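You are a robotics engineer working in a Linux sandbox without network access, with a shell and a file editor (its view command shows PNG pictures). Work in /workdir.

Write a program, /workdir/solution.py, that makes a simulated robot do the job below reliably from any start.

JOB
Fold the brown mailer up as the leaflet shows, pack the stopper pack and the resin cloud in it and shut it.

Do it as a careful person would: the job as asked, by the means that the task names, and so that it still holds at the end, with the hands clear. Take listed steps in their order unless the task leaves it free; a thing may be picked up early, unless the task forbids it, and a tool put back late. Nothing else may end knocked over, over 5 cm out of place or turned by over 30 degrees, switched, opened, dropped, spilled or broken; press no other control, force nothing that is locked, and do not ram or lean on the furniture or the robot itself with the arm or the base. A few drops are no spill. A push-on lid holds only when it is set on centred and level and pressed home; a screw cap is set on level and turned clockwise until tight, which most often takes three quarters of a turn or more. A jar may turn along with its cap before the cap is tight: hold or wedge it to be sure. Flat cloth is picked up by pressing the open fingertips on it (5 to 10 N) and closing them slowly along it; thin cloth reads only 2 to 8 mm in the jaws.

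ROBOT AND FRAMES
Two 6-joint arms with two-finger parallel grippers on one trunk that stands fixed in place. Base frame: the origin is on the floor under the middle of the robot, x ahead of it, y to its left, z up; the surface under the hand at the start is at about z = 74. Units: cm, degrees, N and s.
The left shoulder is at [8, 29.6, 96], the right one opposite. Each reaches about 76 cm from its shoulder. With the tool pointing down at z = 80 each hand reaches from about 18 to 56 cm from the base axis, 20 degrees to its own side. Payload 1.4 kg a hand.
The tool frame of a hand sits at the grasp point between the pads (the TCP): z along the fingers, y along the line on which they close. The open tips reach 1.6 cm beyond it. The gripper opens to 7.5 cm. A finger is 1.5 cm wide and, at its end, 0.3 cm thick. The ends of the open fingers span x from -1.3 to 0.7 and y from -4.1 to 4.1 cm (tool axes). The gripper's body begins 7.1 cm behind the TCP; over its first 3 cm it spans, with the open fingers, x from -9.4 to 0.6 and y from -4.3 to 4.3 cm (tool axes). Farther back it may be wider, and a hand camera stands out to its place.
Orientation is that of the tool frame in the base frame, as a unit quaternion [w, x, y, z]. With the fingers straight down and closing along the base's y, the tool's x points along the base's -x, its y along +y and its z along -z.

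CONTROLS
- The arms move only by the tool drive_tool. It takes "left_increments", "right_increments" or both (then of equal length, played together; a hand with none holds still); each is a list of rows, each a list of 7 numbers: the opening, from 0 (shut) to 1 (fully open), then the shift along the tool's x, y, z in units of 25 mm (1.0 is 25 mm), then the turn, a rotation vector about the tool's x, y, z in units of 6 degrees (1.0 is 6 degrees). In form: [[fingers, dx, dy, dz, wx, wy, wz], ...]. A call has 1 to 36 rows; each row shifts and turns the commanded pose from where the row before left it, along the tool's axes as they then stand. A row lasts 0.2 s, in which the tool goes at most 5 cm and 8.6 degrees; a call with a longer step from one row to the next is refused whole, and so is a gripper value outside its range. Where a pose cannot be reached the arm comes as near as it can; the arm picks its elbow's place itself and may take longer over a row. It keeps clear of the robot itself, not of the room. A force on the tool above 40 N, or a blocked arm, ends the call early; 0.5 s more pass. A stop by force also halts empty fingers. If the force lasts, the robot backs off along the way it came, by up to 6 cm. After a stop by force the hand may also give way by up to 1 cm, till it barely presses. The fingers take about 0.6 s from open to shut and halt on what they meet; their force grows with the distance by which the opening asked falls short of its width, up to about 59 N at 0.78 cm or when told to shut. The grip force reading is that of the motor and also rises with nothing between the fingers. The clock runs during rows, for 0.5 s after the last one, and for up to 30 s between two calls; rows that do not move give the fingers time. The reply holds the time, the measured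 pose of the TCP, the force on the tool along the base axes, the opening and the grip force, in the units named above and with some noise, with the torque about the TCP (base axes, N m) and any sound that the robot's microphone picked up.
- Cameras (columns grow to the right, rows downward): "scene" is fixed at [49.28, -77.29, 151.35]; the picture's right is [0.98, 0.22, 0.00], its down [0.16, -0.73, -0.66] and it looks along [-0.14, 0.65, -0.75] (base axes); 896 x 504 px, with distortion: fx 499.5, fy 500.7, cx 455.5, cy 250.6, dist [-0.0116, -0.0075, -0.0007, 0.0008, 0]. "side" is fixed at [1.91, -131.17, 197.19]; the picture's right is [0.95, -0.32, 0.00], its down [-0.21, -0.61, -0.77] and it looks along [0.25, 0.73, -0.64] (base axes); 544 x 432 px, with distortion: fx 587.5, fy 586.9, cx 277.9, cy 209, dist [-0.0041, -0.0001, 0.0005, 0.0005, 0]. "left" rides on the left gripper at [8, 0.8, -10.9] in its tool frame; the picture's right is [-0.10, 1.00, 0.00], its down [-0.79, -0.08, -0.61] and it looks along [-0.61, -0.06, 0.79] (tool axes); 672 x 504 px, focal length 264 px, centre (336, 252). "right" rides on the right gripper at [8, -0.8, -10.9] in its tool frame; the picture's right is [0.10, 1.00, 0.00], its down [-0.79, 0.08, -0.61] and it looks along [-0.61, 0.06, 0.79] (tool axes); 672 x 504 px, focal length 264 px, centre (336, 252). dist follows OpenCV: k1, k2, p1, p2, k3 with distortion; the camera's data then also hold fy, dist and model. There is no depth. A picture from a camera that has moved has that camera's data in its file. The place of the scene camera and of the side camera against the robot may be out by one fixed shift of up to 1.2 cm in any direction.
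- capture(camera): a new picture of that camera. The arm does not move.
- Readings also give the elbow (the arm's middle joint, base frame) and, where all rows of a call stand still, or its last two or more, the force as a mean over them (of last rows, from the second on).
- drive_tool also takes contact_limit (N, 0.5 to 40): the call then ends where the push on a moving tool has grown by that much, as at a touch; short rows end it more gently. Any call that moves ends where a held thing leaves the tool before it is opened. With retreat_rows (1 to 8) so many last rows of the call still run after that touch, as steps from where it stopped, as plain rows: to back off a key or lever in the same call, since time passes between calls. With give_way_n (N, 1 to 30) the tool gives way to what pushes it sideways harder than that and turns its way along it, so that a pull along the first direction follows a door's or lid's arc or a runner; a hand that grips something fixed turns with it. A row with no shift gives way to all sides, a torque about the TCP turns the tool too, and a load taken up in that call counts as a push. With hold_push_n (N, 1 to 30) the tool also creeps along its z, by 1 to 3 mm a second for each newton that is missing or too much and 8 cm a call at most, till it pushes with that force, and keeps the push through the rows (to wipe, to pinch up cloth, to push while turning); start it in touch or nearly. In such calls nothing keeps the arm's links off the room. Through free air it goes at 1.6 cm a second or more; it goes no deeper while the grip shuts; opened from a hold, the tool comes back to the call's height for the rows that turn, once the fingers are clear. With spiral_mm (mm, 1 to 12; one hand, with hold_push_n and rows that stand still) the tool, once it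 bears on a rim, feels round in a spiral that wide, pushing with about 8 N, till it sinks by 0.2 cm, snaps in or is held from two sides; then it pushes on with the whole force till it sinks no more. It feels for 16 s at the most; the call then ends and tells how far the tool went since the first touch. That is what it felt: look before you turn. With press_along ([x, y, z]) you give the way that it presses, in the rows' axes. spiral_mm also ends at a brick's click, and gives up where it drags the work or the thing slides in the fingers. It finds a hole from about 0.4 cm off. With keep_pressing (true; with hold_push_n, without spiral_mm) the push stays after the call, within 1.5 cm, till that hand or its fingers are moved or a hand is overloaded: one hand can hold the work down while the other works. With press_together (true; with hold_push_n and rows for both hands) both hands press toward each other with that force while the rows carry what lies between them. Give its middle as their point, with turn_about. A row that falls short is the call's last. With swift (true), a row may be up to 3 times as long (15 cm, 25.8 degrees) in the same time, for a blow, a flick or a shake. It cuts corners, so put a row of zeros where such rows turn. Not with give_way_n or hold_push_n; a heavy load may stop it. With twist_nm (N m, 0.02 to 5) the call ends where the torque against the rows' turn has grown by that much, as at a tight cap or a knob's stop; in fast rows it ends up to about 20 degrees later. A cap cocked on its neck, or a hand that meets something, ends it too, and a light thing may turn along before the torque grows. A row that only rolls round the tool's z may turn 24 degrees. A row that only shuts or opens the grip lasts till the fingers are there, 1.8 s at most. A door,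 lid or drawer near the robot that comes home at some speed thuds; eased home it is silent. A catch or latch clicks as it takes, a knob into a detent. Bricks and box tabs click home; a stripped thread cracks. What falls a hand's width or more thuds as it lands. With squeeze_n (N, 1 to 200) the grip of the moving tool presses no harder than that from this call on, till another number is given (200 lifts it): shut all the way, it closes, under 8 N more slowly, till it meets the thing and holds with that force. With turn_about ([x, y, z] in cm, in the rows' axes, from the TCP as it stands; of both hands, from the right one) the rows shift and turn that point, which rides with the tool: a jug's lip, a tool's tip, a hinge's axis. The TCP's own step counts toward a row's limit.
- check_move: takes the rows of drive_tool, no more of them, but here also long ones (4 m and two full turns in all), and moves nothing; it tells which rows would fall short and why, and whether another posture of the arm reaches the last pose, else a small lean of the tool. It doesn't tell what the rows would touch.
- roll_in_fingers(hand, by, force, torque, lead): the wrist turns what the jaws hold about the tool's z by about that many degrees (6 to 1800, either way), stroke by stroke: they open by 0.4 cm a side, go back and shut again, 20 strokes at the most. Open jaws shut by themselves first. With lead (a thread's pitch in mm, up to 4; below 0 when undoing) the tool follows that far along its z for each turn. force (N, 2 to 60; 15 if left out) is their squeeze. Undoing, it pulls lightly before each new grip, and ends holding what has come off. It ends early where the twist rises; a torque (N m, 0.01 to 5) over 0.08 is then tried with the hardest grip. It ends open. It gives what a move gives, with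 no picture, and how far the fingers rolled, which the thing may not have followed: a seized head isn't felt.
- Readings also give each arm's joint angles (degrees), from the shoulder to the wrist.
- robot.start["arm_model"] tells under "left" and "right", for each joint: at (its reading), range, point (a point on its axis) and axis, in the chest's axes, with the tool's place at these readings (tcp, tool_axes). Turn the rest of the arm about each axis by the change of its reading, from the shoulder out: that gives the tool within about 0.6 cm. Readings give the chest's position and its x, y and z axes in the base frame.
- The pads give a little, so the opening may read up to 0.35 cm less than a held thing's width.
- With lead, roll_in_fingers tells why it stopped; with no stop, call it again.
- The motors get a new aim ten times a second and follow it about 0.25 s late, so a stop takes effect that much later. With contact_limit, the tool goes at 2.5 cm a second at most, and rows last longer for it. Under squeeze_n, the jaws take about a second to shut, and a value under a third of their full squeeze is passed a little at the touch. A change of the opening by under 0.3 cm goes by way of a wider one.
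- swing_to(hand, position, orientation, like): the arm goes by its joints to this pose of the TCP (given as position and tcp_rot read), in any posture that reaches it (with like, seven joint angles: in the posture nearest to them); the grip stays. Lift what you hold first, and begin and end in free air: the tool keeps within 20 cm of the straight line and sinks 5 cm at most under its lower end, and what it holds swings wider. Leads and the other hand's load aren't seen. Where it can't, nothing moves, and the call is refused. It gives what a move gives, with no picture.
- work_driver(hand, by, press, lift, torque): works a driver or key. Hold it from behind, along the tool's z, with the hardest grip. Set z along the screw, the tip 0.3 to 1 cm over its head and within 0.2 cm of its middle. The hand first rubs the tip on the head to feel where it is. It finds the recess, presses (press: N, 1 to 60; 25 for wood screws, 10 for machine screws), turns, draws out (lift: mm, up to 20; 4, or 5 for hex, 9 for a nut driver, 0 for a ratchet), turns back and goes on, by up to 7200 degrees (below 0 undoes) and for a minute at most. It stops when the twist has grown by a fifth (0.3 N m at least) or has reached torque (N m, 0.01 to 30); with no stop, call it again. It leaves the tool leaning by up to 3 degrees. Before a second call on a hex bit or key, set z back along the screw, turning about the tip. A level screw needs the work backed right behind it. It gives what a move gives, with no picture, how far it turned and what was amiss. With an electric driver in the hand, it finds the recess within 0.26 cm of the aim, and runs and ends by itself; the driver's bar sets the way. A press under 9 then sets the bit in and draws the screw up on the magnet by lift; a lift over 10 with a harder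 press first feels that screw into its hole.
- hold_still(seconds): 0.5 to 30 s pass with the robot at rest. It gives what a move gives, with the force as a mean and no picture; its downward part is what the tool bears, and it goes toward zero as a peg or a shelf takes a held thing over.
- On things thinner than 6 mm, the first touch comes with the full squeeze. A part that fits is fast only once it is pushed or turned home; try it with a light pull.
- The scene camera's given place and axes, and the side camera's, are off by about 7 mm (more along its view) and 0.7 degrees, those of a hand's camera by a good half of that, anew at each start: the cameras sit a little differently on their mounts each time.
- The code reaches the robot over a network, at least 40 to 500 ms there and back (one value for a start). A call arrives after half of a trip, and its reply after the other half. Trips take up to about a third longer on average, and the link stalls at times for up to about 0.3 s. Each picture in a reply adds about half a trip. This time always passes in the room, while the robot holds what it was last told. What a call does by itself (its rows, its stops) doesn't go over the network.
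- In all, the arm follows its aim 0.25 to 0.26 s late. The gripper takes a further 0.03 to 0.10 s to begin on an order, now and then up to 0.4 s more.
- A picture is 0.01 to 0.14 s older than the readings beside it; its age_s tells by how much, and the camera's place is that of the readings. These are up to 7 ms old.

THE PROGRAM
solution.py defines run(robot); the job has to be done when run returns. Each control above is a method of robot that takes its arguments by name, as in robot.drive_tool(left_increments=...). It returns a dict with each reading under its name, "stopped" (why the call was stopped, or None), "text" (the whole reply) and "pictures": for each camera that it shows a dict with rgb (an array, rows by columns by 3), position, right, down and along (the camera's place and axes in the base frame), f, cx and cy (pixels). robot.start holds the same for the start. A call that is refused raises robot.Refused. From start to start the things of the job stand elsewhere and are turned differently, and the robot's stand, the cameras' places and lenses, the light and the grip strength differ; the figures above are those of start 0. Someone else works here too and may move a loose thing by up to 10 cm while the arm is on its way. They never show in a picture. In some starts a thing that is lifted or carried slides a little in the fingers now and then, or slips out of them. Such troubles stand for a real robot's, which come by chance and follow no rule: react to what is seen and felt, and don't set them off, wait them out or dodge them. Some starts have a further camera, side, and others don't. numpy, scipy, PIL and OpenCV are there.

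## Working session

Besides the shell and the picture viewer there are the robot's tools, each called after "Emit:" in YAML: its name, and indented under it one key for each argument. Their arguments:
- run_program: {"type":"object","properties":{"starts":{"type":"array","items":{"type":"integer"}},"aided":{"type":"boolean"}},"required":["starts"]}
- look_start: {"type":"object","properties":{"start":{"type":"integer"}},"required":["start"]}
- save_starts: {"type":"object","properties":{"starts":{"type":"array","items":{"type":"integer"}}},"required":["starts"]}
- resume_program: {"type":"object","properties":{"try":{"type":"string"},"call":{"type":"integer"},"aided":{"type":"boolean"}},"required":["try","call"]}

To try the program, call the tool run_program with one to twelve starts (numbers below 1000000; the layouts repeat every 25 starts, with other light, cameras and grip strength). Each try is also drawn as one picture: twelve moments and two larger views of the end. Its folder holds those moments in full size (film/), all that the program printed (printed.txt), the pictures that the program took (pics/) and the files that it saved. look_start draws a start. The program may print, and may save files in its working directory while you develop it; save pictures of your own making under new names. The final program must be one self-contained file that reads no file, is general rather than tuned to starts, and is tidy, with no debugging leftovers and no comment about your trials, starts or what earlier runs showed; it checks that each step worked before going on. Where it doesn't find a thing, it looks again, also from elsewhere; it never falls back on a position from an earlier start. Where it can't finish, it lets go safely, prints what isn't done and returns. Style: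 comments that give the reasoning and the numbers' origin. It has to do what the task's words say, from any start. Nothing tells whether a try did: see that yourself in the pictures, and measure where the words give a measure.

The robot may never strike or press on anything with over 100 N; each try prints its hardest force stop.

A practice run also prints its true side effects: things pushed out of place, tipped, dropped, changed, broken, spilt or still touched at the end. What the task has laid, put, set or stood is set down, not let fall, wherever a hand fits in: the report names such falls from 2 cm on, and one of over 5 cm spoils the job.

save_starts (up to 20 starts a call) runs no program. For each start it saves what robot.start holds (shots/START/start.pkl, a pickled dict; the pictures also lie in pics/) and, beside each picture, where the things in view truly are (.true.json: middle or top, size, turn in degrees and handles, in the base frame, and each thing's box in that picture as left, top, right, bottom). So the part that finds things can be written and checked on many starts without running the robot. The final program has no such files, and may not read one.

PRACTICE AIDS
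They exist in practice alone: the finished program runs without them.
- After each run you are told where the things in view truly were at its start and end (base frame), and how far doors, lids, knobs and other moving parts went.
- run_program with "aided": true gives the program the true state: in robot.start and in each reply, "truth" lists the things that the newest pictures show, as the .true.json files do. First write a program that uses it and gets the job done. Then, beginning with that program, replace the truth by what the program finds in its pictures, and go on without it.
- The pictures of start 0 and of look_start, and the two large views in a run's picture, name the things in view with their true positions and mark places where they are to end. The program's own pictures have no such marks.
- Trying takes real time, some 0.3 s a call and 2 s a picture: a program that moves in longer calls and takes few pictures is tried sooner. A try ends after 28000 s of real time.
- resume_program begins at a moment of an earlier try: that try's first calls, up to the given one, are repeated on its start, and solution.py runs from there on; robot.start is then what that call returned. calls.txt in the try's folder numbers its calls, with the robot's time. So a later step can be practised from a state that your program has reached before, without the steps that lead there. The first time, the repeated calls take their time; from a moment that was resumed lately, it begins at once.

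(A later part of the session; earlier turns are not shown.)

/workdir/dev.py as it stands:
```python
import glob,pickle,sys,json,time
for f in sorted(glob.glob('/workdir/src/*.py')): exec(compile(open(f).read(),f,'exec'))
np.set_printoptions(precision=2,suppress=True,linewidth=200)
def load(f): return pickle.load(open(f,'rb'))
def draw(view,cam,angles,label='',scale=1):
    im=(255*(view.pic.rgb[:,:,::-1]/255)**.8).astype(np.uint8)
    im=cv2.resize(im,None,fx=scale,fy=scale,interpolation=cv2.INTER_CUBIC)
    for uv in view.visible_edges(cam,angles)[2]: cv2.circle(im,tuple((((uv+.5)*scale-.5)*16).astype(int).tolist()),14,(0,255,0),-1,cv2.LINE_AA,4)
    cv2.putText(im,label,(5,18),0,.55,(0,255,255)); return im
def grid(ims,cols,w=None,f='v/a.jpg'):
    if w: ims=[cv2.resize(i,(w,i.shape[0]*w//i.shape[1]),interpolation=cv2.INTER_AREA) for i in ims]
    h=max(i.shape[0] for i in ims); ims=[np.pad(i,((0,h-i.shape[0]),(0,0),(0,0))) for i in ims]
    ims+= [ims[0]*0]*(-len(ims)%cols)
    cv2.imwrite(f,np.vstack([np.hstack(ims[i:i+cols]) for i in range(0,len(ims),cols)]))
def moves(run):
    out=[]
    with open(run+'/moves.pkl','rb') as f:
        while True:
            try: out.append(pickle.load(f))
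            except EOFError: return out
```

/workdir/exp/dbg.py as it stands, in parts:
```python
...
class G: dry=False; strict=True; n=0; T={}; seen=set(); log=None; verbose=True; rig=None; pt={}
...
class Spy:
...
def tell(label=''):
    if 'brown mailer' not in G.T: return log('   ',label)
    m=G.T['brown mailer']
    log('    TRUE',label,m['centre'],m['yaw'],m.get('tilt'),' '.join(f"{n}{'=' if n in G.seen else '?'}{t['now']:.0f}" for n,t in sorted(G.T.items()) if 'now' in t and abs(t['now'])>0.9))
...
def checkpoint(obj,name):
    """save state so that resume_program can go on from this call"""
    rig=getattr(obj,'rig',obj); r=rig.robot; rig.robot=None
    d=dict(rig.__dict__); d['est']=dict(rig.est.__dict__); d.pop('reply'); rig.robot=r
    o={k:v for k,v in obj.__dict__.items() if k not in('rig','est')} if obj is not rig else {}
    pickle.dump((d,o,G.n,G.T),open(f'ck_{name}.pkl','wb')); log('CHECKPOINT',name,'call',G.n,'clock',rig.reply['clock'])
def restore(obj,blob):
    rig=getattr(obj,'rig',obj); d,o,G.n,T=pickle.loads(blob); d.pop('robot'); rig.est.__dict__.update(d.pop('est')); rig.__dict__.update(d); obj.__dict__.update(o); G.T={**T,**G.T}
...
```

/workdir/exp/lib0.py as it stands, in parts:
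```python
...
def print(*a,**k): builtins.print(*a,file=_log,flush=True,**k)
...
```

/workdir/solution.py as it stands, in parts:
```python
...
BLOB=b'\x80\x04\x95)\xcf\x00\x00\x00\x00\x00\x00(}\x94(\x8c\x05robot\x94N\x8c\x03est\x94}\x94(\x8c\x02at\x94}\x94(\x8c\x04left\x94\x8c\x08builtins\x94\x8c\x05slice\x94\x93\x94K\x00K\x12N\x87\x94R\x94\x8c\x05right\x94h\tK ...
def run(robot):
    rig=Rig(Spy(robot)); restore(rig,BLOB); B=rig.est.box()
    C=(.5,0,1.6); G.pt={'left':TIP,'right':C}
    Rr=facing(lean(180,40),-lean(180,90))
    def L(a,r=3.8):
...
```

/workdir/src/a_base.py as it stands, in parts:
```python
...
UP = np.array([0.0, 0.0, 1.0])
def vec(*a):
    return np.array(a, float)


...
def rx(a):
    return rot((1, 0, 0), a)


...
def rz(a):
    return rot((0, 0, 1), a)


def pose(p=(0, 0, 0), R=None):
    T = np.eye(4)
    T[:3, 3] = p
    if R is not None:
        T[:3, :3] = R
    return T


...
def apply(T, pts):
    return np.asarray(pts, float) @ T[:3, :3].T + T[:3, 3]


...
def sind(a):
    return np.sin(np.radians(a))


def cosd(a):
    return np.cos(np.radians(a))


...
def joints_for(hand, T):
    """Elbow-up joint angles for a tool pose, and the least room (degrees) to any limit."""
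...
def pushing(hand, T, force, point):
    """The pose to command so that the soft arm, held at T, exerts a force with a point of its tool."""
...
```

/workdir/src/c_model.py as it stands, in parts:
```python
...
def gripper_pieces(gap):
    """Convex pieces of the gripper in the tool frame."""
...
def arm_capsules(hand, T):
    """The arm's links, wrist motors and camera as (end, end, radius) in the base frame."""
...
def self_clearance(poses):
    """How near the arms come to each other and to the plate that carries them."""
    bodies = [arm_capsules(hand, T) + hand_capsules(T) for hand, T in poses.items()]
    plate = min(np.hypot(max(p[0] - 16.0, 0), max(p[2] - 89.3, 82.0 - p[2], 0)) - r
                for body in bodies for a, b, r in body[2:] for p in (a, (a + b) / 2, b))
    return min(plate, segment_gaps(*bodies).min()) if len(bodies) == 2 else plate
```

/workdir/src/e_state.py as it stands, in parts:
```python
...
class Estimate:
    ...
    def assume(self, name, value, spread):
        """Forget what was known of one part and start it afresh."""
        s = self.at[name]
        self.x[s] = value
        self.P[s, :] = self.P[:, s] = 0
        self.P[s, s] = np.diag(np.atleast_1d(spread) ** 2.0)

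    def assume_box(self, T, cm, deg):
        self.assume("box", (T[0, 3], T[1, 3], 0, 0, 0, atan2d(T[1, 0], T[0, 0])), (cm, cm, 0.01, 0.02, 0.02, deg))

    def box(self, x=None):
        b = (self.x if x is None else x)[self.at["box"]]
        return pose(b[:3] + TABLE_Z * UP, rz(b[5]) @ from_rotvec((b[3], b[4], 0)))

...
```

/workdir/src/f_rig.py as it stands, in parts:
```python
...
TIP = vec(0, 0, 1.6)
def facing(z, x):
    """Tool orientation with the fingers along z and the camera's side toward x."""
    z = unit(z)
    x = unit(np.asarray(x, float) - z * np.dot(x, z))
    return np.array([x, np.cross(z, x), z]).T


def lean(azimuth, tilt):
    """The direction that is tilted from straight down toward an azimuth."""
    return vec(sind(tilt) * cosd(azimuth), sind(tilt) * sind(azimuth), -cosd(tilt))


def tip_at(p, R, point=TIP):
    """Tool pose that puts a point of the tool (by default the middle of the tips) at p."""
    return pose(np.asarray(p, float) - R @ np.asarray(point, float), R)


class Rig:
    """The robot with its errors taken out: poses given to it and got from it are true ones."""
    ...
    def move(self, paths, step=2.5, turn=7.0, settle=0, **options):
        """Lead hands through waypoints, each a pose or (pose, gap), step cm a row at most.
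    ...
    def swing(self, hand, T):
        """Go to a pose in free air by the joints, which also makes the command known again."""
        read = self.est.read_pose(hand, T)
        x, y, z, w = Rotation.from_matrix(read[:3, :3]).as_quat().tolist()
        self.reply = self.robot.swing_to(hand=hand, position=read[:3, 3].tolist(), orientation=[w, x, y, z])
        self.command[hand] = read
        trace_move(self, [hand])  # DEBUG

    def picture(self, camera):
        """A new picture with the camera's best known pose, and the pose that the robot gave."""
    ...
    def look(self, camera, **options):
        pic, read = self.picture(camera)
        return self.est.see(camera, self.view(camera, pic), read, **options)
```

Emit:
resume_program:
  try: "021_start4"
  call: 53
  aided: true

```text
start 4: the program ran to its end; ended at 140 s after 38 calls; force stops 0; side effects: mailer right side is still touched; picture: runs/024_start4/film.png
truly, at the start (base frame, cm): brown mailer middle [40.7, -0.4, 74.1], turned -73.0 degrees; stopper pack middle [37.9, -25.5, 75.0], turned -40.0 degrees; brown mailer inside top [41.1, -0.3, 74.3], turned -73.0 degrees; resin cloud middle [49.7, 21.4, 74.9], turned 58.0 degrees; brown mailer left front ear middle [29.7, 7.4, 74.1], turned to -0.0 degrees (shut 90.0, open 0.0); brown mailer left wall top middle [36.1, 14.3, 74.1], turned to -0.0 degrees (shut 90.0, open 0.0); brown mailer left inner wall middle [35.1, 17.6, 74.1], turned to -0.0 degrees (shut 90.0, open 0.0); brown mailer left outer wall middle [37.1, 11.0, 74.1], turned to -0.0 degrees (shut 90.0, open 0.0); brown mailer left back ear middle [45.3, 12.3, 74.1], turned to 0.0 degrees (shut 90.0, open 0.0); brown mailer front wall middle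 [32.8, -2.9, 74.1], turned to 0.0 degrees (shut 90.0, open 0.0); brown mailer right front ear middle [36.1, -13.1, 74.1], turned to -0.0 degrees (shut 90.0, open 0.0); brown mailer back wall middle [48.7, 2.0, 74.1], turned to -0.0 degrees (shut 90.0, open 0.0); brown mailer left lid wing middle [53.4, 14.0, 74.1], turned to 0.0 degrees (shut 90.0, open 0.0); brown mailer right outer wall middle [44.3, -11.9, 74.1], turned to -0.0 degrees (shut 90.0, open 0.0); brown mailer right wall top middle [45.3, -15.2, 74.1], turned to -0.0 degrees (shut 90.0, open 0.0); brown mailer lid middle [56.4, 4.5, 74.1], turned to -0.0 degrees (shut 90.0, open 0.0)
truly, at the end (base frame, cm): brown mailer middle [43.1, 0.3, 74.2], turned -82.0 degrees; stopper pack middle [37.9, -25.5, 75.0], turned -40.0 degrees; brown mailer inside top [43.5, 0.4, 74.3], turned -82.0 degrees; brown mailer right outer wall middle [44.7, -11.6, 74.1], turned to 0.1 degrees (shut 90.0, open 0.0); brown mailer right wall top middle [45.2, -15.0, 74.1], turned to 0.2 degrees (shut 90.0, open 0.0); brown mailer right back ear middle [52.6, -9.3, 74.2], turned to 1.1 degrees (shut 90.0, open 0.0); brown mailer right inner wall middle [45.6, -18.4, 74.2], turned to -0.0 degrees (shut 90.0, open 0.0); brown mailer right front ear middle [36.7, -11.4, 75.4], turned to 0.4 degrees (shut 90.0, open 0.0); brown mailer front wall middle [35.2, -0.7, 75.4], turned to 23.5 degrees (shut 90.0, open 0.0); brown mailer left front ear middle [33.9, 9.9, 75.4], turned to 0.0 degrees (shut 90.0, open 0.0); brown mailer back wall middle [51.4, 1.4, 74.2], turned to -0.0 degrees (shut 90.0, open 0.0); brown mailer right lid wing middle [60.7, -7.4, 74.2], turned to 1.2 degrees (shut 90.0, open 0.0); brown mailer left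 outer wall middle [41.5, 12.2, 74.2], turned to -0.2 degrees (shut 90.0, open 0.0); brown mailer lid middle [59.4, 2.5, 74.2], turned to -0.0 degrees (shut 90.0, open 0.0); brown mailer left wall top middle [41.1, 15.7, 74.2], turned to -0.0 degrees (shut 90.0, open 0.0); brown mailer left inner wall middle [40.6, 19.0, 74.2], turned to -0.0 degrees (shut 90.0, open 0.0)
truly, parts that move: brown mailer left front ear turns from 90 (shut) to 0 (open) degrees: -0 at the start, -0 to -0 on the way, 0 at the end; brown mailer left wall top turns from 90 (shut) to 0 (open) degrees: -0 at the start, -0 to -0 on the way, -0 at the end; brown mailer left inner wall turns from 90 (shut) to 0 (open) degrees: -0 at the start, -0 to -0 on the way, -0 at the end; brown mailer left outer wall turns from 90 (shut) to 0 (open) degrees: -0 at the start, -0.2 to 0.1 on the way, -0.2 at the end; brown mailer left back ear turns from 90 (shut) to 0 (open) degrees: 0 at the start, 0 to 0 on the way, 0 at the end; brown mailer front wall turns from 90 (shut) to 0 (open) degrees: 0 at the start, 0 to 44.9 on the way, 23.5 at the end; brown mailer right front ear turns from 90 (shut) to 0 (open) degrees: -0 at the start, -0 to 0.4 on the way, 0.4 at the end; brown mailer back wall turns from 90 (shut) to 0 (open) degrees: -0 at the start, -0 to -0 on the way, -0 at the end
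```

```bash
cd /workdir && cat $(./last)/log.txt | cut -c1-260
```

```text
54 l [-3.99 -9.61 11.17] e [ 0.01 -0.08 -0.15] F [ 5  1 -1] g 7.49
55 fit left 233 239 [ 0.26  0.51  0.05 -0.18  0.26  0.23] front=21
!! close 56 1.1
56 r [10.66  1.01  1.34] e [ 0.16 -0.19  0.19] F [ 0 -4  2] g 7.49
56 l [ -4.11 -12.28   0.94] e [-0.11  0.13 -0.05] F [-1 -1  2] g 1.48
57 r [10.76  0.91 -0.33] e [-1.49  0.86  1.68] F [ 3  3 20] g 7.46
57 l [ -4.01 -10.1    0.84] e [-0.01  0.   -0.05] F [ 1 -1  1] g 0.0
58 l [-4.24 -8.52  2.55] e [-0.24 -1.21 -0.74] F [ 3 -4 -1] g 0.0
    TRUE at [41.3, -0.1, 74.1] -75.0 0 front=37
60 l [-4.38 -9.47  0.69] e [-0.38 -0.59 -0.28] F [-6 -4  4] g 0.0
    TRUE back [41.3, 0.0, 74.1] -75.0 0 front=20
62 l [-4.36 -7.62  3.16] e [-0.36 -1.19 -0.59] F [ 4 -5 -1] g 0.0
    TRUE at [41.5, 0.1, 74.1] -76.0 0 front=45
64 l [-4.37 -8.99  1.02] e [-0.37 -0.16 -0.15] F [-5 -2  3] g 0.0
    TRUE back [41.6, 0.1, 74.1] -76.0 0 back_earR=1 front=24 wingR=1
66 l [-4.43 -7.05  3.12] e [-0.43 -1.6  -0.83] F [ 1 -7  2] g 0.0
    TRUE at [42.0, 0.2, 74.1] -78.0 0 back_earR=1 front=45 wingR=1
68 l [-4.15 -8.44  2.12] e [-0.15 -0.01  0.04] F [-5 -2  2] g 0.0
    TRUE back [42.0, 0.2, 74.3] -78.0 1 back_earR=1 front=27 wingR=1
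70 l [-4.58 -6.2   3.25] e [-0.58 -1.74 -0.65] F [-5 -8  2] g 0.0
    TRUE at [43.1, 0.3, 74.1] -82.0 0 back_earR=1 front=41 wingR=1
72 l [-3.97 -7.91  3.03] e [ 0.03 -0.09  0.16] F [-5  0  2] g 0.0
    TRUE back [43.2, 0.3, 74.2] -82.0 0 back_earR=1 front=24 wingR=1
74 l [-3.97 -3.5   3.65] e [0.03 0.01 0.05] F [-2 -3  1] g 0.0
    TRUE at [43.2, 0.3, 74.2] -82.0 0 back_earR=1 front=24 wingR=1
76 l [-3.97 -7.13  3.52] e [ 0.03 -0.11  0.05] F [-2 -1  3] g 0.0
    TRUE back [43.2, 0.3, 74.2] -82.0 0 back_earR=1 front=24 wingR=1
78 l [-4.12 -2.67  3.25] e [-0.12  0.01  0.2 ] F [-4 -2  0] g 0.0
    TRUE at [43.2, 0.3, 74.2] -82.0 0 back_earR=1 front=24 wingR=1
80 l [-4.19 -6.11  3.89] e [-0.19 -0.    0.05] F [ 2  0 -2] g 0.0
    TRUE back [43.1, 0.3, 74.2] -82.0 0 back_earR=1 front=24 wingR=1
82 l [-4.3  -2.05  2.53] e [-0.3  -0.04  0.22] F [-2 -2  2] g 0.0
    TRUE at [43.1, 0.3, 74.2] -82.0 0 back_earR=1 front=24 wingR=1
84 l [-4.03 -5.28  3.96] e [-0.03 -0.16 -0.  ] F [ 4  2 -2] g 0.0
    TRUE back [43.1, 0.3, 74.2] -82.0 0 back_earR=1 front=24 wingR=1
86 l [-4.26 -1.58  1.4 ] e [-0.26 -0.02 -0.03] F [-2 -2  2] g 0.0
    TRUE at [43.1, 0.3, 74.2] -82.0 0 back_earR=1 front=24 wingR?1
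88 l [-4.13 -4.15  3.8 ] e [-0.13 -0.01 -0.03] F [ 3  3 -3] g 0.0
    TRUE back [43.1, 0.3, 74.2] -82.0 0 back_earR=1 front=24 wingR=1
90 l [-3.94 -8.4   8.38] e [ 0.06  0.11 -0.13] F [ 1  1 -1] g 0.0
    TRUE  [43.1, 0.3, 74.2] -82.0 0 back_earR=1 front=24 wingR=1
CHECKPOINT f call 91 clock 139.2
```

```bash
cd /workdir && cat > exp/e1.py <<'E'
def run(robot):
    rig=Rig(Spy(robot)); restore(rig,BLOB); B=rig.est.box()
    C=(.5,0,1.6); G.pt={'left':TIP,'right':C}
    Rr=facing(lean(185,43),-lean(185,90))
    Rl=facing(lean(30,33),(-1,0,0)); psi=18
    def L(a,d=1.7,F=0,off=0):
        n=vec(0,sind(a),cosd(a)); r=vec(0,-cosd(a),sind(a)); b=max(a,90-psi)
        p=vec(-4,-5.15,.15)+6.25*r-.15*n-d*vec(0,-cosd(b),sind(b))-(.5+off)*vec(0,sind(b),cosd(b))
        return pushing('left',B@tip_at(p,Rl),B[:3,:3]@n*F,TIP)
    rig.swing('left',pose(5*UP)@L(60)); rig.est.assume_box(B,.5,1); rig.est.assume('front',20,8); rig.look('left'); B=rig.est.box()
    H=B@tip_at((5,1,0.1),Rr,C)
    rig.move({'right':(pose(UP)@H,0),'left':[(L(20,0,off=1),0),L(20,off=.8)]})
    rig.move({'right':[H,pushing('right',H,(0,0,-25),C)]},.4); a0=20
    for a in (60,75,90,105,120,135,150,165):
        rig.move({'left':[L(b,F=3) for b in np.linspace(a0,a,5)]},.6); rig.picture('side'); tell('at')
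        a0=max(a-45,20)
        rig.move({'left':[L(a-20),L(a0)]},1); rig.picture('side'); tell('back')
    rig.move({'left':L(a0)},settle=30); rig.picture('side'); tell()
    checkpoint(rig,'f')
E
./mk exp/e1.py runs/021_start4/ck_f.pkl; ./dry
```

```text
dry ok 49 s 73 calls
```

Emit:
resume_program:
  try: "021_start4"
  call: 53
  aided: true

```text
start 4: the program ran to its end; ended at 89 s after 3 calls; force stops 1, the hardest at 40 N; side effects: mailer front is still touched; picture: runs/025_start4/film.png
truly, at the start (base frame, cm): brown mailer middle [40.7, -0.4, 74.1], turned -73.0 degrees; stopper pack middle [37.9, -25.5, 75.0], turned -40.0 degrees; brown mailer inside top [41.1, -0.3, 74.3], turned -73.0 degrees; resin cloud middle [49.7, 21.4, 74.9], turned 58.0 degrees; brown mailer left front ear middle [29.7, 7.4, 74.1], turned to -0.0 degrees (shut 90.0, open 0.0); brown mailer left wall top middle [36.1, 14.3, 74.1], turned to -0.0 degrees (shut 90.0, open 0.0); brown mailer left inner wall middle [35.1, 17.6, 74.1], turned to -0.0 degrees (shut 90.0, open 0.0); brown mailer left outer wall middle [37.1, 11.0, 74.1], turned to -0.0 degrees (shut 90.0, open 0.0); brown mailer left back ear middle [45.3, 12.3, 74.1], turned to 0.0 degrees (shut 90.0, open 0.0); brown mailer front wall middle [32.8, -2.9, 74.1], turned to 0.0 degrees (shut 90.0, open 0.0); brown mailer right front ear middle [36.1, -13.1, 74.1], turned to -0.0 degrees (shut 90.0, open 0.0); brown mailer back wall middle [48.7, 2.0, 74.1], turned to -0.0 degrees (shut 90.0, open 0.0); brown mailer left lid wing middle [53.4, 14.0, 74.1], turned to 0.0 degrees (shut 90.0, open 0.0); brown mailer right outer wall middle [44.3, -11.9, 74.1], turned to -0.0 degrees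 (shut 90.0, open 0.0); brown mailer right wall top middle [45.3, -15.2, 74.1], turned to -0.0 degrees (shut 90.0, open 0.0); brown mailer lid middle [56.4, 4.5, 74.1], turned to -0.0 degrees (shut 90.0, open 0.0)
truly, at the end (base frame, cm): brown mailer middle [40.2, -0.5, 75.1], turned -73.0 degrees; stopper pack middle [37.9, -25.5, 75.0], turned -40.0 degrees; brown mailer inside top [40.5, -0.3, 75.3], turned -73.0 degrees; resin cloud middle [49.7, 21.4, 74.9], turned 58.0 degrees; brown mailer right outer wall middle [43.6, -12.0, 75.1], turned to 0.1 degrees (shut 90.0, open 0.0); brown mailer front wall middle [32.4, -2.8, 74.3], turned to 13.4 degrees (shut 90.0, open 0.0); brown mailer left front ear middle [29.4, 7.6, 74.3], turned to 0.0 degrees (shut 90.0, open 0.0); brown mailer right back ear middle [51.0, -8.5, 76.5], turned to 0.0 degrees (shut 90.0, open 0.0); brown mailer back wall middle [48.0, 1.9, 76.5], turned to -0.7 degrees (shut 90.0, open 0.0); brown mailer right wall top middle [44.6, -15.3, 75.1], turned to -0.0 degrees (shut 90.0, open 0.0); brown mailer right front ear middle [35.5, -13.1, 74.3], turned to 0.0 degrees (shut 90.0, open 0.0); brown mailer right inner wall middle [45.6, -18.6, 75.1], turned to -0.0 degrees (shut 90.0, open 0.0); brown mailer left outer wall middle [36.8, 11.1, 75.1], turned to 0.0 degrees (shut 90.0, open 0.0); brown mailer right lid wing middle [58.6, -5.4, 77.9], turned to 0.0 degrees (shut 90.0, open 0.0); brown mailer lid middle [55.7, 4.2, 77.9], turned to -0.0 degrees (shut 90.0, open 0.0); brown mailer left wall top middle [35.8, 14.4, 75.1], turned to -0.0 degrees (shut 90.0, open 0.0)
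truly, parts that move: brown mailer left front ear turns from 90 (shut) to 0 (open) degrees: -0 at the start, -0 to -0 on the way, 0 at the end; brown mailer left wall top turns from 90 (shut) to 0 (open) degrees: -0 at the start, -0 to -0 on the way, -0 at the end; brown mailer left inner wall turns from 90 (shut) to 0 (open) degrees: -0 at the start, -0 to -0 on the way, -0 at the end; brown mailer left outer wall turns from 90 (shut) to 0 (open) degrees: -0 at the start, -0 to 0.1 on the way, 0 at the end; brown mailer left back ear turns from 90 (shut) to 0 (open) degrees: 0 at the start, 0 to 0 on the way, 0 at the end; brown mailer front wall turns from 90 (shut) to 0 (open) degrees: 0 at the start, 0 to 20.1 on the way, 13.4 at the end; brown mailer right front ear turns from 90 (shut) to 0 (open) degrees: -0 at the start, -0 to -0 on the way, 0 at the end; brown mailer back wall turns from 90 (shut) to 0 (open) degrees: -0 at the start, -0.7 to -0 on the way, -0.7 at the end
```

```bash
cd /workdir && cat $(./last)/log.txt | cut -c1-260
```

```text
54 l [-4.   -8.43  8.57] e [-0.   -0.07 -0.14] F [ 5  2 -2] g 7.49
55 fit left 226 230 [ 0.25  0.53  0.07 -0.21  0.28  0.34] front=21
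56 r [5.24 0.91 1.37] e [ 0.24 -0.09  0.26] F [-1 -1  1] g 0.0
56 l [ -3.85 -11.87   0.54] e [ 0.15 -0.08  0.41] F [0 0 2] g 1.77
56   >> stopped in row 18 (left hand): the force on the tool passed its limit at 40 N (the readings are from after the stop); the commanded pose is now the measured one
```

```bash
cd /workdir && python3 - <<'E'
s=open('exp/e1.py').read()
s=s.replace("""    rig.move({'right':(pose(UP)@H,0),'left':[(L(20,0,off=1),0),L(20,off=.8)]})
    rig.move({'right':[H,pushing('right',H,(0,0,-25),C)]},.4)""","""    rig.move({'left':(None,0)},squeeze_n=200)
    rig.move({'right':(pose(UP)@H,0),'left':[(L(20,0,off=1),0)]})
    rig.move({'right':[H,pushing('right',H,(0,0,-25),C)],'left':[L(22,off=.8),L(22)]},.4)""")
open('exp/e1.py','w').write(s)
E
./mk exp/e1.py runs/021_start4/ck_f.pkl; ./dry
```

```text
dry ok 49 s 74 calls
```

Emit:
resume_program:
  try: "021_start4"
  call: 53
  aided: true

```text
start 4: the program ran to its end; ended at 146 s after 39 calls; force stops 0; side effects: mailer is still touched; mailer front is still touched; picture: runs/026_start4/film.png
truly, at the start (base frame, cm): brown mailer middle [40.7, -0.4, 74.1], turned -73.0 degrees; stopper pack middle [37.9, -25.5, 75.0], turned -40.0 degrees; brown mailer inside top [41.1, -0.3, 74.3], turned -73.0 degrees; resin cloud middle [49.7, 21.4, 74.9], turned 58.0 degrees; brown mailer left front ear middle [29.7, 7.4, 74.1], turned to -0.0 degrees (shut 90.0, open 0.0); brown mailer left wall top middle [36.1, 14.3, 74.1], turned to -0.0 degrees (shut 90.0, open 0.0); brown mailer left inner wall middle [35.1, 17.6, 74.1], turned to -0.0 degrees (shut 90.0, open 0.0); brown mailer left outer wall middle [37.1, 11.0, 74.1], turned to -0.0 degrees (shut 90.0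, open 0.0); brown mailer left back ear middle [45.3, 12.3, 74.1], turned to 0.0 degrees (shut 90.0, open 0.0); brown mailer front wall middle [32.8, -2.9, 74.1], turned to 0.0 degrees (shut 90.0, open 0.0); brown mailer right front ear middle [36.1, -13.1, 74.1], turned to -0.0 degrees (shut 90.0, open 0.0); brown mailer back wall middle [48.7, 2.0, 74.1], turned to -0.0 degrees (shut 90.0, open 0.0); brown mailer left lid wing middle [53.4, 14.0, 74.1], turned to 0.0 degrees (shut 90.0, open 0.0); brown mailer right outer wall middle [44.3, -11.9, 74.1], turned to -0.0 degrees (shut 90.0, open 0.0); brown mailer right wall top middle [45.3, -15.2, 74.1], turned to -0.0 degrees (shut 90.0, open 0.0); brown mailer lid middle [56.4, 4.5, 74.1], turned to -0.0 degrees (shut 90.0, open 0.0)
truly, at the end (base frame, cm): brown mailer middle [40.2, -0.3, 74.1], turned -74.0 degrees; stopper pack middle [37.9, -25.5, 75.0], turned -40.0 degrees; brown mailer inside top [40.6, -0.2, 74.3], turned -74.0 degrees; resin cloud middle [49.7, 21.4, 74.9], turned 58.0 degrees; brown mailer front wall middle [36.3, -1.4, 77.1], turned to 109.5 degrees (shut 90.0, open 0.0); brown mailer right outer wall middle [43.6, -11.8, 74.2], turned to 0.1 degrees (shut 90.0, open 0.0); brown mailer left front ear middle [33.0, 8.8, 77.0], turned to -4.7 degrees (shut 90.0, open 0.0); brown mailer right front ear middle [39.1, -11.8, 77.0], turned to -4.7 degrees (shut 90.0, open 0.0); brown mailer right back ear middle [51.1, -8.3, 74.2], turned to 0.1 degrees (shut 90.0, open 0.0); brown mailer back wall middle [48.2, 2.1, 74.1], turned to 0.0 degrees (shut 90.0, open 0.0); brown mailer right wall top middle [44.6, -15.1, 74.2], turned to -0.0 degrees (shut 90.0, open 0.0); brown mailer left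 outer wall middle [36.8, 11.2, 74.2], turned to 0.1 degrees (shut 90.0, open 0.0); brown mailer right inner wall middle [45.5, -18.4, 74.2], turned to -0.0 degrees (shut 90.0, open 0.0); brown mailer left wall top middle [35.9, 14.6, 74.2], turned to -0.0 degrees (shut 90.0, open 0.0); brown mailer left back ear middle [45.0, 12.3, 74.2], turned to 0.0 degrees (shut 90.0, open 0.0); brown mailer right lid wing middle [58.8, -5.3, 74.2], turned to 0.0 degrees (shut 90.0, open 0.0)
truly, parts that move: brown mailer left front ear turns from 90 (shut) to 0 (open) degrees: -0 at the start, -18 to -0 on the way, -4.7 at the end; brown mailer left wall top turns from 90 (shut) to 0 (open) degrees: -0 at the start, -0 to -0 on the way, -0 at the end; brown mailer left inner wall turns from 90 (shut) to 0 (open) degrees: -0 at the start, -0 to -0 on the way, -0 at the end; brown mailer left outer wall turns from 90 (shut) to 0 (open) degrees: -0 at the start, -0 to 0.1 on the way, 0.1 at the end; brown mailer left back ear turns from 90 (shut) to 0 (open) degrees: 0 at the start, 0 to 0 on the way, 0 at the end; brown mailer front wall turns from 90 (shut) to 0 (open) degrees: 0 at the start, 0 to 143.2 on the way, 109.5 at the end; brown mailer right front ear turns from 90 (shut) to 0 (open) degrees: -0 at the start, -18 to -0 on the way, -4.7 at the end; brown mailer back wall turns from 90 (shut) to 0 (open) degrees: -0 at the start, -0 to -0 on the way, 0 at the end
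```

```bash
cd /workdir && cat $(./last)/log.txt | cut -c1-260
```

```text
54 l [-4.   -8.43  8.57] e [-0.   -0.07 -0.14] F [ 5  2 -2] g 7.49
55 fit left 226 230 [ 0.25  0.53  0.07 -0.21  0.28  0.34] front=21
56 l [-3.84 -7.91  8.59] e [-0.04 -0.11 -0.12] F [ 3  2 -1] g 0.0
57 r [5.07 0.99 1.35] e [ 0.07 -0.    0.25] F [ 0 -6  1] g 0.0
57 l [ -4.03 -12.4    1.67] e [-0.03  0.1  -0.01] F [1 1 1] g 0.0
58 r [ 5.3   0.42 -0.66] e [-2.49  0.77  2.6 ] F [ 3  1 29] g 0.0
58 l [ -3.81 -10.93   0.55] e [ 0.19  0.03 -0.03] F [-2 -2  1] g 0.0
59 l [-3.82 -8.73  3.45] e [ 0.11 -1.23 -0.66] F [-1 -5  2] g 0.0
    TRUE at [40.2, -0.4, 74.1] -73.0 0 front=52
61 l [ -4.07 -10.99   0.39] e [-0.07  0.04  0.02] F [-1  1  3] g 0.0
    TRUE back [40.2, -0.4, 74.1] -73.0 0 front=24
63 l [-3.96 -6.96  4.19] e [ 0.06 -0.88 -0.53] F [ 1 -3 -4] g 0.0
    TRUE at [40.2, -0.3, 74.1] -73.0 0 front=71
65 l [ -4.02 -10.55   1.47] e [-0.02  0.04  0.09] F [0 0 3] g 0.0
    TRUE back [40.2, -0.3, 74.1] -73.0 0 front=34
67 l [-3.98 -5.78  4.52] e [ 0.13 -0.82 -0.45] F [ 2 -2 -1] g 0.0
    TRUE at [40.2, -0.3, 74.1] -73.0 0 front=82
69 l [-3.89 -9.68  2.69] e [ 0.11 -0.05  0.  ] F [-1  0  4] g 0.0
    TRUE back [40.2, -0.3, 74.1] -73.0 0 front=43
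71 l [-3.94 -4.82  4.53] e [ 0.27 -0.97 -0.36] F [-5 -7  2] g 0.0
    TRUE at [40.2, -0.3, 74.1] -73.0 0 front=93
73 l [-4.03 -8.44  3.66] e [-0.03 -0.08 -0.05] F [1 1 1] g 0.0
    TRUE back [40.2, -0.3, 74.1] -74.0 0 front=58
75 l [-4.05 -3.55  4.31] e [ 0.22 -0.71 -0.17] F [-3 -6  4] g 0.0
    TRUE at [40.2, -0.3, 74.1] -74.0 0 front=110
77 l [-3.82 -7.23  4.19] e [ 0.18 -0.27 -0.18] F [ 2  2 -3] g 0.0
    TRUE back [40.2, -0.3, 74.1] -74.0 0 front=70
79 l [-4.16 -2.86  3.48] e [ 0.16 -0.87 -0.29] F [-3 -6  3] g 0.0
    TRUE at [40.2, -0.3, 74.1] -74.0 0 front=124
81 l [-3.99 -6.07  4.52] e [ 0.01 -0.27 -0.18] F [ 4  2 -2] g 0.0
    TRUE back [40.2, -0.3, 74.1] -74.0 0 front=80
83 l [-4.19 -1.99  2.84] e [ 0.16 -0.63  0.02] F [-6 -8 10] g 0.0
    TRUE at [40.2, -0.3, 74.1] -74.0 0 front=139 front_earL=-7 front_earR=-7
85 l [-3.89 -5.    4.64] e [ 0.11 -0.4  -0.07] F [ 2  1 -3] g 0.0
    TRUE back [40.2, -0.3, 74.1] -74.0 0 front=92
87 l [-4.42 -1.71  2.12] e [-0.06 -0.72  0.44] F [-13 -14  30] g 0.0
    TRUE at [40.2, -0.3, 74.1] -74.0 0 front=143 front_earL=-18 front_earR=-18
89 l [-3.81 -3.69  4.25] e [ 0.19 -0.25 -0.16] F [ 4  3 -1] g 0.0
    TRUE back [40.2, -0.3, 74.1] -74.0 0 front=110 front_earL=-5 front_earR=-5
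91 l [-3.82 -3.71  4.25] e [ 0.18 -0.27 -0.16] F [-1 -2 -1] g 0.0
    TRUE  [40.2, -0.3, 74.1] -74.0 0 front=110 front_earL=-5 front_earR=-5
CHECKPOINT f call 92 clock 145.1
```

```bash
cd /workdir && python3 - <<'E'
s=open('exp/e1.py').read()
i=s.index("    for a in (60,75")
s=s[:i]+"""    for a,wait in ((90,0),(90,100),(125,0),(125,0),(125,150),(150,0),(150,100)):
        rig.move({'left':[L(b,F=3) for b in np.linspace(a0,a,7)]},.6); rig.picture('side'); tell('at')
        if wait: G.verbose=False; rig.move({'left':[None]},settle=wait); G.verbose=True; tell('waited')
        a0=a*.3
        rig.move({'left':[L(b) for b in np.linspace(a-20,a0,5)]},1); rig.picture('side'); tell('back')
    rig.move({'left':L(a0)},settle=70); rig.picture('side'); tell()
    checkpoint(rig,'f')
"""
open('exp/e1.py','w').write(s)
E
./mk exp/e1.py runs/021_start4/ck_f.pkl; ./dry
```

```text
dry ok 148 s 84 calls
```

Emit:
resume_program:
  try: "021_start4"
  call: 53
  aided: true

```text
start 4: the program ran to its end; ended at 246 s after 47 calls; force stops 0; side effects: mailer is still touched; picture: runs/027_start4/film.png
truly, at the start (base frame, cm): brown mailer middle [40.7, -0.4, 74.1], turned -73.0 degrees; stopper pack middle [37.9, -25.5, 75.0], turned -40.0 degrees; brown mailer inside top [41.1, -0.3, 74.3], turned -73.0 degrees; resin cloud middle [49.7, 21.4, 74.9], turned 58.0 degrees; brown mailer left front ear middle [29.7, 7.4, 74.1], turned to -0.0 degrees (shut 90.0, open 0.0); brown mailer left wall top middle [36.1, 14.3, 74.1], turned to -0.0 degrees (shut 90.0, open 0.0); brown mailer left inner wall middle [35.1, 17.6, 74.1], turned to -0.0 degrees (shut 90.0, open 0.0); brown mailer left outer wall middle [37.1, 11.0, 74.1], turned to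 -0.0 degrees (shut 90.0, open 0.0); brown mailer left back ear middle [45.3, 12.3, 74.1], turned to 0.0 degrees (shut 90.0, open 0.0); brown mailer front wall middle [32.8, -2.9, 74.1], turned to 0.0 degrees (shut 90.0, open 0.0); brown mailer right front ear middle [36.1, -13.1, 74.1], turned to -0.0 degrees (shut 90.0, open 0.0); brown mailer back wall middle [48.7, 2.0, 74.1], turned to -0.0 degrees (shut 90.0, open 0.0); brown mailer left lid wing middle [53.4, 14.0, 74.1], turned to 0.0 degrees (shut 90.0, open 0.0); brown mailer right outer wall middle [44.3, -11.9, 74.1], turned to -0.0 degrees (shut 90.0, open 0.0); brown mailer right wall top middle [45.3, -15.2, 74.1], turned to -0.0 degrees (shut 90.0, open 0.0); brown mailer lid middle [56.4, 4.5, 74.1], turned to -0.0 degrees (shut 90.0, open 0.0)
truly, at the end (base frame, cm): brown mailer middle [40.3, -0.2, 74.1], turned -74.0 degrees; stopper pack middle [37.9, -25.5, 75.0], turned -40.0 degrees; brown mailer inside top [40.7, -0.1, 74.3], turned -74.0 degrees; resin cloud middle [49.7, 21.4, 74.9], turned 58.0 degrees; brown mailer right outer wall middle [43.6, -11.7, 74.2], turned to 0.1 degrees (shut 90.0, open 0.0); brown mailer front wall middle [35.0, -1.7, 77.2], turned to 83.7 degrees (shut 90.0, open 0.0); brown mailer left front ear middle [32.0, 8.7, 77.1], turned to -0.8 degrees (shut 90.0, open 0.0); brown mailer right front ear middle [37.9, -12.0, 77.1], turned to -0.8 degrees (shut 90.0, open 0.0); brown mailer right back ear middle [51.1, -8.3, 74.2], turned to 0.1 degrees (shut 90.0, open 0.0); brown mailer back wall middle [48.3, 2.1, 74.1], turned to 0.0 degrees (shut 90.0, open 0.0); brown mailer right wall top middle [44.5, -15.1, 74.2], turned to -0.0 degrees (shut 90.0, open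 0.0); brown mailer right inner wall middle [45.5, -18.3, 74.2], turned to -0.0 degrees (shut 90.0, open 0.0); brown mailer left outer wall middle [37.0, 11.4, 74.2], turned to 0.0 degrees (shut 90.0, open 0.0); brown mailer left wall top middle [36.0, 14.7, 74.2], turned to -0.0 degrees (shut 90.0, open 0.0); brown mailer right lid wing middle [58.8, -5.3, 74.2], turned to 0.0 degrees (shut 90.0, open 0.0); brown mailer lid middle [56.1, 4.3, 74.2], turned to -0.0 degrees (shut 90.0, open 0.0)
truly, parts that move: brown mailer left front ear turns from 90 (shut) to 0 (open) degrees: -0 at the start, -11.5 to -0 on the way, -0.8 at the end; brown mailer left wall top turns from 90 (shut) to 0 (open) degrees: -0 at the start, -0 to -0 on the way, -0 at the end; brown mailer left inner wall turns from 90 (shut) to 0 (open) degrees: -0 at the start, -0 to -0 on the way, -0 at the end; brown mailer left outer wall turns from 90 (shut) to 0 (open) degrees: -0 at the start, -0 to 0.1 on the way, 0 at the end; brown mailer left back ear turns from 90 (shut) to 0 (open) degrees: 0 at the start, 0 to 0 on the way, 0 at the end; brown mailer front wall turns from 90 (shut) to 0 (open) degrees: 0 at the start, 0 to 140.5 on the way, 83.7 at the end; brown mailer right front ear turns from 90 (shut) to 0 (open) degrees: -0 at the start, -11.5 to -0 on the way, -0.8 at the end; brown mailer back wall turns from 90 (shut) to 0 (open) degrees: -0 at the start, -0 to -0 on the way, 0 at the end
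```

```bash
cd /workdir && cat $(./last)/log.txt | cut -c1-260 | tail -n +8
```

```text
59 l [-3.91 -5.87  4.67] e [ 0.21 -0.92 -0.3 ] F [ 1 -2 -2] g 0.0
    TRUE at [40.2, -0.3, 74.1] -73.0 0 front=81
61 l [ -3.92 -10.82   1.14] e [ 0.08 -0.08  0.05] F [0 1 2] g 0.0
    TRUE back [40.2, -0.3, 74.1] -73.0 0 front=40
63 l [-3.83 -5.77  4.61] e [ 0.29 -0.82 -0.36] F [-1 -4 -3] g 0.0
    TRUE at [40.2, -0.3, 74.1] -73.0 0 front=82
    TRUE waited [40.2, -0.3, 74.1] -74.0 0 front=82
68 l [ -3.95 -10.86   1.  ] e [ 0.05 -0.13 -0.08] F [-3  0  3] g 0.0
    TRUE back [40.2, -0.3, 74.1] -74.0 0 front=47
70 l [-4.   -3.48  4.21] e [ 0.29 -0.94 -0.06] F [-3 -4  4] g 0.0
    TRUE at [40.2, -0.3, 74.1] -74.0 0 front=111
72 l [ -4.01 -10.19   2.03] e [-0.01 -0.04 -0.03] F [-1  1  3] g 0.0
    TRUE back [40.2, -0.3, 74.1] -74.0 0 front=57
74 l [-4.04 -3.29  4.01] e [ 0.25 -0.76 -0.26] F [-5 -5  3] g 0.0
    TRUE at [40.2, -0.3, 74.1] -74.0 0 front=114
76 l [ -4.02 -10.31   2.04] e [-0.02 -0.16 -0.02] F [-2  0  2] g 0.0
    TRUE back [40.2, -0.3, 74.1] -74.0 0 front=61
78 l [-4.05 -3.26  4.17] e [ 0.24 -0.72 -0.1 ] F [-3 -5  2] g 0.0
    TRUE at [40.2, -0.2, 74.1] -74.0 0 front=114
    TRUE waited [40.2, -0.2, 74.1] -74.0 0 front=114
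85 l [ -3.97 -10.2    2.04] e [ 0.03 -0.05 -0.03] F [0 1 2] g 0.0
    TRUE back [40.2, -0.2, 74.1] -74.0 0 front=67
87 l [-4.14 -1.95  2.84] e [ 0.21 -0.58  0.03] F [-4 -7 12] g 0.0
    TRUE at [40.2, -0.2, 74.1] -74.0 0 front=139 front_earL=-7 front_earR=-7
89 l [-3.87 -9.61  2.59] e [ 0.13  0.02 -0.1 ] F [0 1 3] g 0.0
    TRUE back [40.2, -0.2, 74.1] -74.0 0 front=75
91 l [-4.26 -1.81  2.87] e [ 0.09 -0.45  0.06] F [-5 -6 11] g 0.0
    TRUE at [40.2, -0.2, 74.1] -74.0 0 front=139 front_earL=-9 front_earR=-9
    TRUE waited [40.3, -0.2, 74.1] -74.0 0 front=140 front_earL=-12 front_earR=-12
96 l [-3.84 -9.56  2.61] e [ 0.16  0.07 -0.08] F [-3  0  2] g 0.0
    TRUE back [40.3, -0.2, 74.1] -74.0 0 front=84
98 l [-3.83 -9.58  2.58] e [ 0.17  0.05 -0.11] F [-1  0  2] g 0.0
99 l [-3.84 -9.59  2.57] e [ 0.16  0.04 -0.12] F [-1  0  1] g 0.0
    TRUE  [40.3, -0.2, 74.1] -74.0 0 front=84
CHECKPOINT f call 100 clock 245.7
```

```bash
cd /workdir
python3 -c "import mujoco; print(mujoco.__version__)"; for g in osmesa egl; do MUJOCO_GL=$g timeout 60 python3 -c "
import mujoco,time
m=mujoco.MjModel.from_xml_string('<mujoco><worldbody><light/><geom size=\"1\"/></worldbody></mujoco>'); d=mujoco.MjData(m); r=mujoco.Renderer(m,300,400); mujoco.mj_forward(m,d); r.update_scene(d); t=time.time(); print('$g',r.render().mean(),time.time()-t)" 2>&1 | tail -1; done
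```

```text
3.10.0
AttributeError: 'NoneType' object has no attribute 'glGetError'
AttributeError: 'NoneType' object has no attribute 'eglQueryString'
```

```bash
cd /workdir && cat >> dev.py <<'E'
def lowest(h,T,gap=1):
    return min(min(min(a[2],b[2])-r for a,b,r in arm_capsules(h,T)),min(apply(T,P[P[:,2]<0])[:,2].min() for P in gripper_pieces(gap)))-74
def chk(h,T,gap=1):
    q,m=joints_for(h,T); return f"{m:4.0f}/{self_clearance({h:T}):3.0f}/{lowest(h,T,gap):4.1f}"
E
cat > t.py <<'E'
from dev import *
for x0,y0 in ((40,0),(45,0),(45,14),(45,-14)):
    B=pose((x0,y0,74),rz(-90)); print(x0,y0)
    for t in (5,30,45):
        R0=facing(lean(0,t),(-1,0,0)); s=np.sign(R0[1,1])
        print(' pinch front',t,*[chk('left',B@tip_at((-5,-4.5,.3),rx(-a)@R0,(.5,s*3.3,1.6)),6.6) for a in (0,20,35,50)],' back',*[chk('left',B@tip_at((-10,4.5,.3),rx(a)@R0,(.5,-s*3.3,1.6)),6.6) for a in (0,25,50)])
    for sv in (-1,1):
        R0=facing(lean(0,48),(-1,0,0))
        print(' ear',sv,*[chk('left',B@pose((0,sv*5.15,.15),rx(sv*(a-90)))@tip_at((-9.5,0,3.5),R0),2) for a in (30,40,65,90,115,140)])
E
python3 t.py
```

```text
40 0
 pinch front 5   55/ 11/ 2.9   29/ 14/ 2.4    4/ 17/ 1.9  -29/ 14/ 1.3  back   35/ 25/ 2.9   60/ 20/ 2.3   47/ 10/ 1.3
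 pinch front 30   49/ 11/ 2.5   52/ 14/ 2.1   29/ 17/ 1.6    1/ 18/ 1.1  back   51/ 26/ 2.5   51/ 18/ 1.9   33/  8/ 1.1
 pinch front 45   39/ 11/ 2.1   40/ 14/ 1.7   34/ 16/ 1.3   17/ 18/ 0.7  back   45/ 25/ 2.1   47/ 18/ 1.5   25/  8/ 0.7
 ear -1  -43/ -4/ 0.1  -18/ -3/ 1.6   17/  6/ 3.7   42/ 14/ 4.6   36/ 18/ 3.7    3/ 22/ 1.6
 ear 1  -55/ 17/ 0.1  -36/ 17/ 1.6   20/ 25/ 3.7   42/ 24/ 4.6   42/ 15/ 3.7   14/  5/ 1.6
45 0
 pinch front 5   49/ 16/ 2.9   18/ 19/ 2.4  -18/ 15/ 1.9  -36/ 15/ 1.3  back    9/ 22/ 2.9   56/ 23/ 2.3   53/ 14/ 1.3
 pinch front 30   61/ 16/ 2.5   43/ 19/ 2.1   15/ 22/ 1.6  -23/ 16/ 1.1  back   33/ 26/ 2.5   48/ 23/ 1.9   41/ 13/ 1.1
 pinch front 45   49/ 16/ 2.1   40/ 19/ 1.7   31/ 21/ 1.3   -0/ 22/ 0.7  back   43/ 27/ 2.1   45/ 23/ 1.5   35/ 13/ 0.7
 ear -1  -24/ -2/ 0.1   -0/ -0/ 1.6   29/ 10/ 3.7   42/ 19/ 4.6   34/ 23/ 3.7  -23/ 17/ 1.6
 ear 1  -85/ 17/ 0.1  -66/ 17/ 1.6   -7/ 18/ 3.7   42/ 27/ 4.6   46/ 19/ 3.7   25/ 10/ 1.6
45 14
 pinch front 5   53/ 16/ 2.9   28/ 19/ 2.4    3/ 22/ 1.9  -33/ 17/ 1.3  back   35/ 27/ 2.9   40/ 24/ 2.3   39/ 13/ 1.3
 pinch front 30   41/ 16/ 2.5   35/ 19/ 2.1   10/ 22/ 1.6  -18/ 22/ 1.1  back   30/ 27/ 2.5   30/ 23/ 1.9   29/ 13/ 1.1
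 pinch front 45   32/ 16/ 2.1   31/ 19/ 1.7   13/ 21/ 1.3  -12/ 23/ 0.7  back   22/ 26/ 2.1   21/ 24/ 1.5   22/ 14/ 0.7
 ear -1   -3/ -2/ 0.1   12/  2/ 1.6   15/ 13/ 3.7   18/ 19/ 4.6   12/ 23/ 3.7  -36/ 17/ 1.6
 ear 1  -85/ 17/ 0.1  -68/ 17/ 1.6  -19/ 19/ 3.7   20/ 28/ 4.6   19/ 22/ 3.7   19/ 11/ 1.6
45 -14
 pinch front 5    8/ 16/ 2.9  -27/ 13/ 2.4  -55/ 13/ 1.9  -84/ 12/ 1.3  back  -36/ 15/ 2.9   15/ 20/ 2.3   56/ 15/ 1.3
 pinch front 30   61/ 16/ 2.5   22/ 19/ 2.1   -9/ 14/ 1.6  -41/ 14/ 1.1  back    3/ 19/ 2.5   57/ 22/ 1.9   54/ 14/ 1.1
 pinch front 45   57/ 16/ 2.1   43/ 19/ 1.7   24/ 21/ 1.3   -7/ 14/ 0.7  back   23/ 23/ 2.1   60/ 21/ 1.5   41/ 14/ 0.7
 ear -1    2/ -0/ 0.1   17/  1/ 1.6   46/ 10/ 3.7   51/ 19/ 4.6   36/ 23/ 3.7  -15/ 15/ 1.6
 ear 1  -99/ 16/ 0.1  -77/ 16/ 1.6  -19/ 17/ 3.7   40/ 25/ 4.6   60/ 19/ 3.7   32/ 11/ 1.6
```

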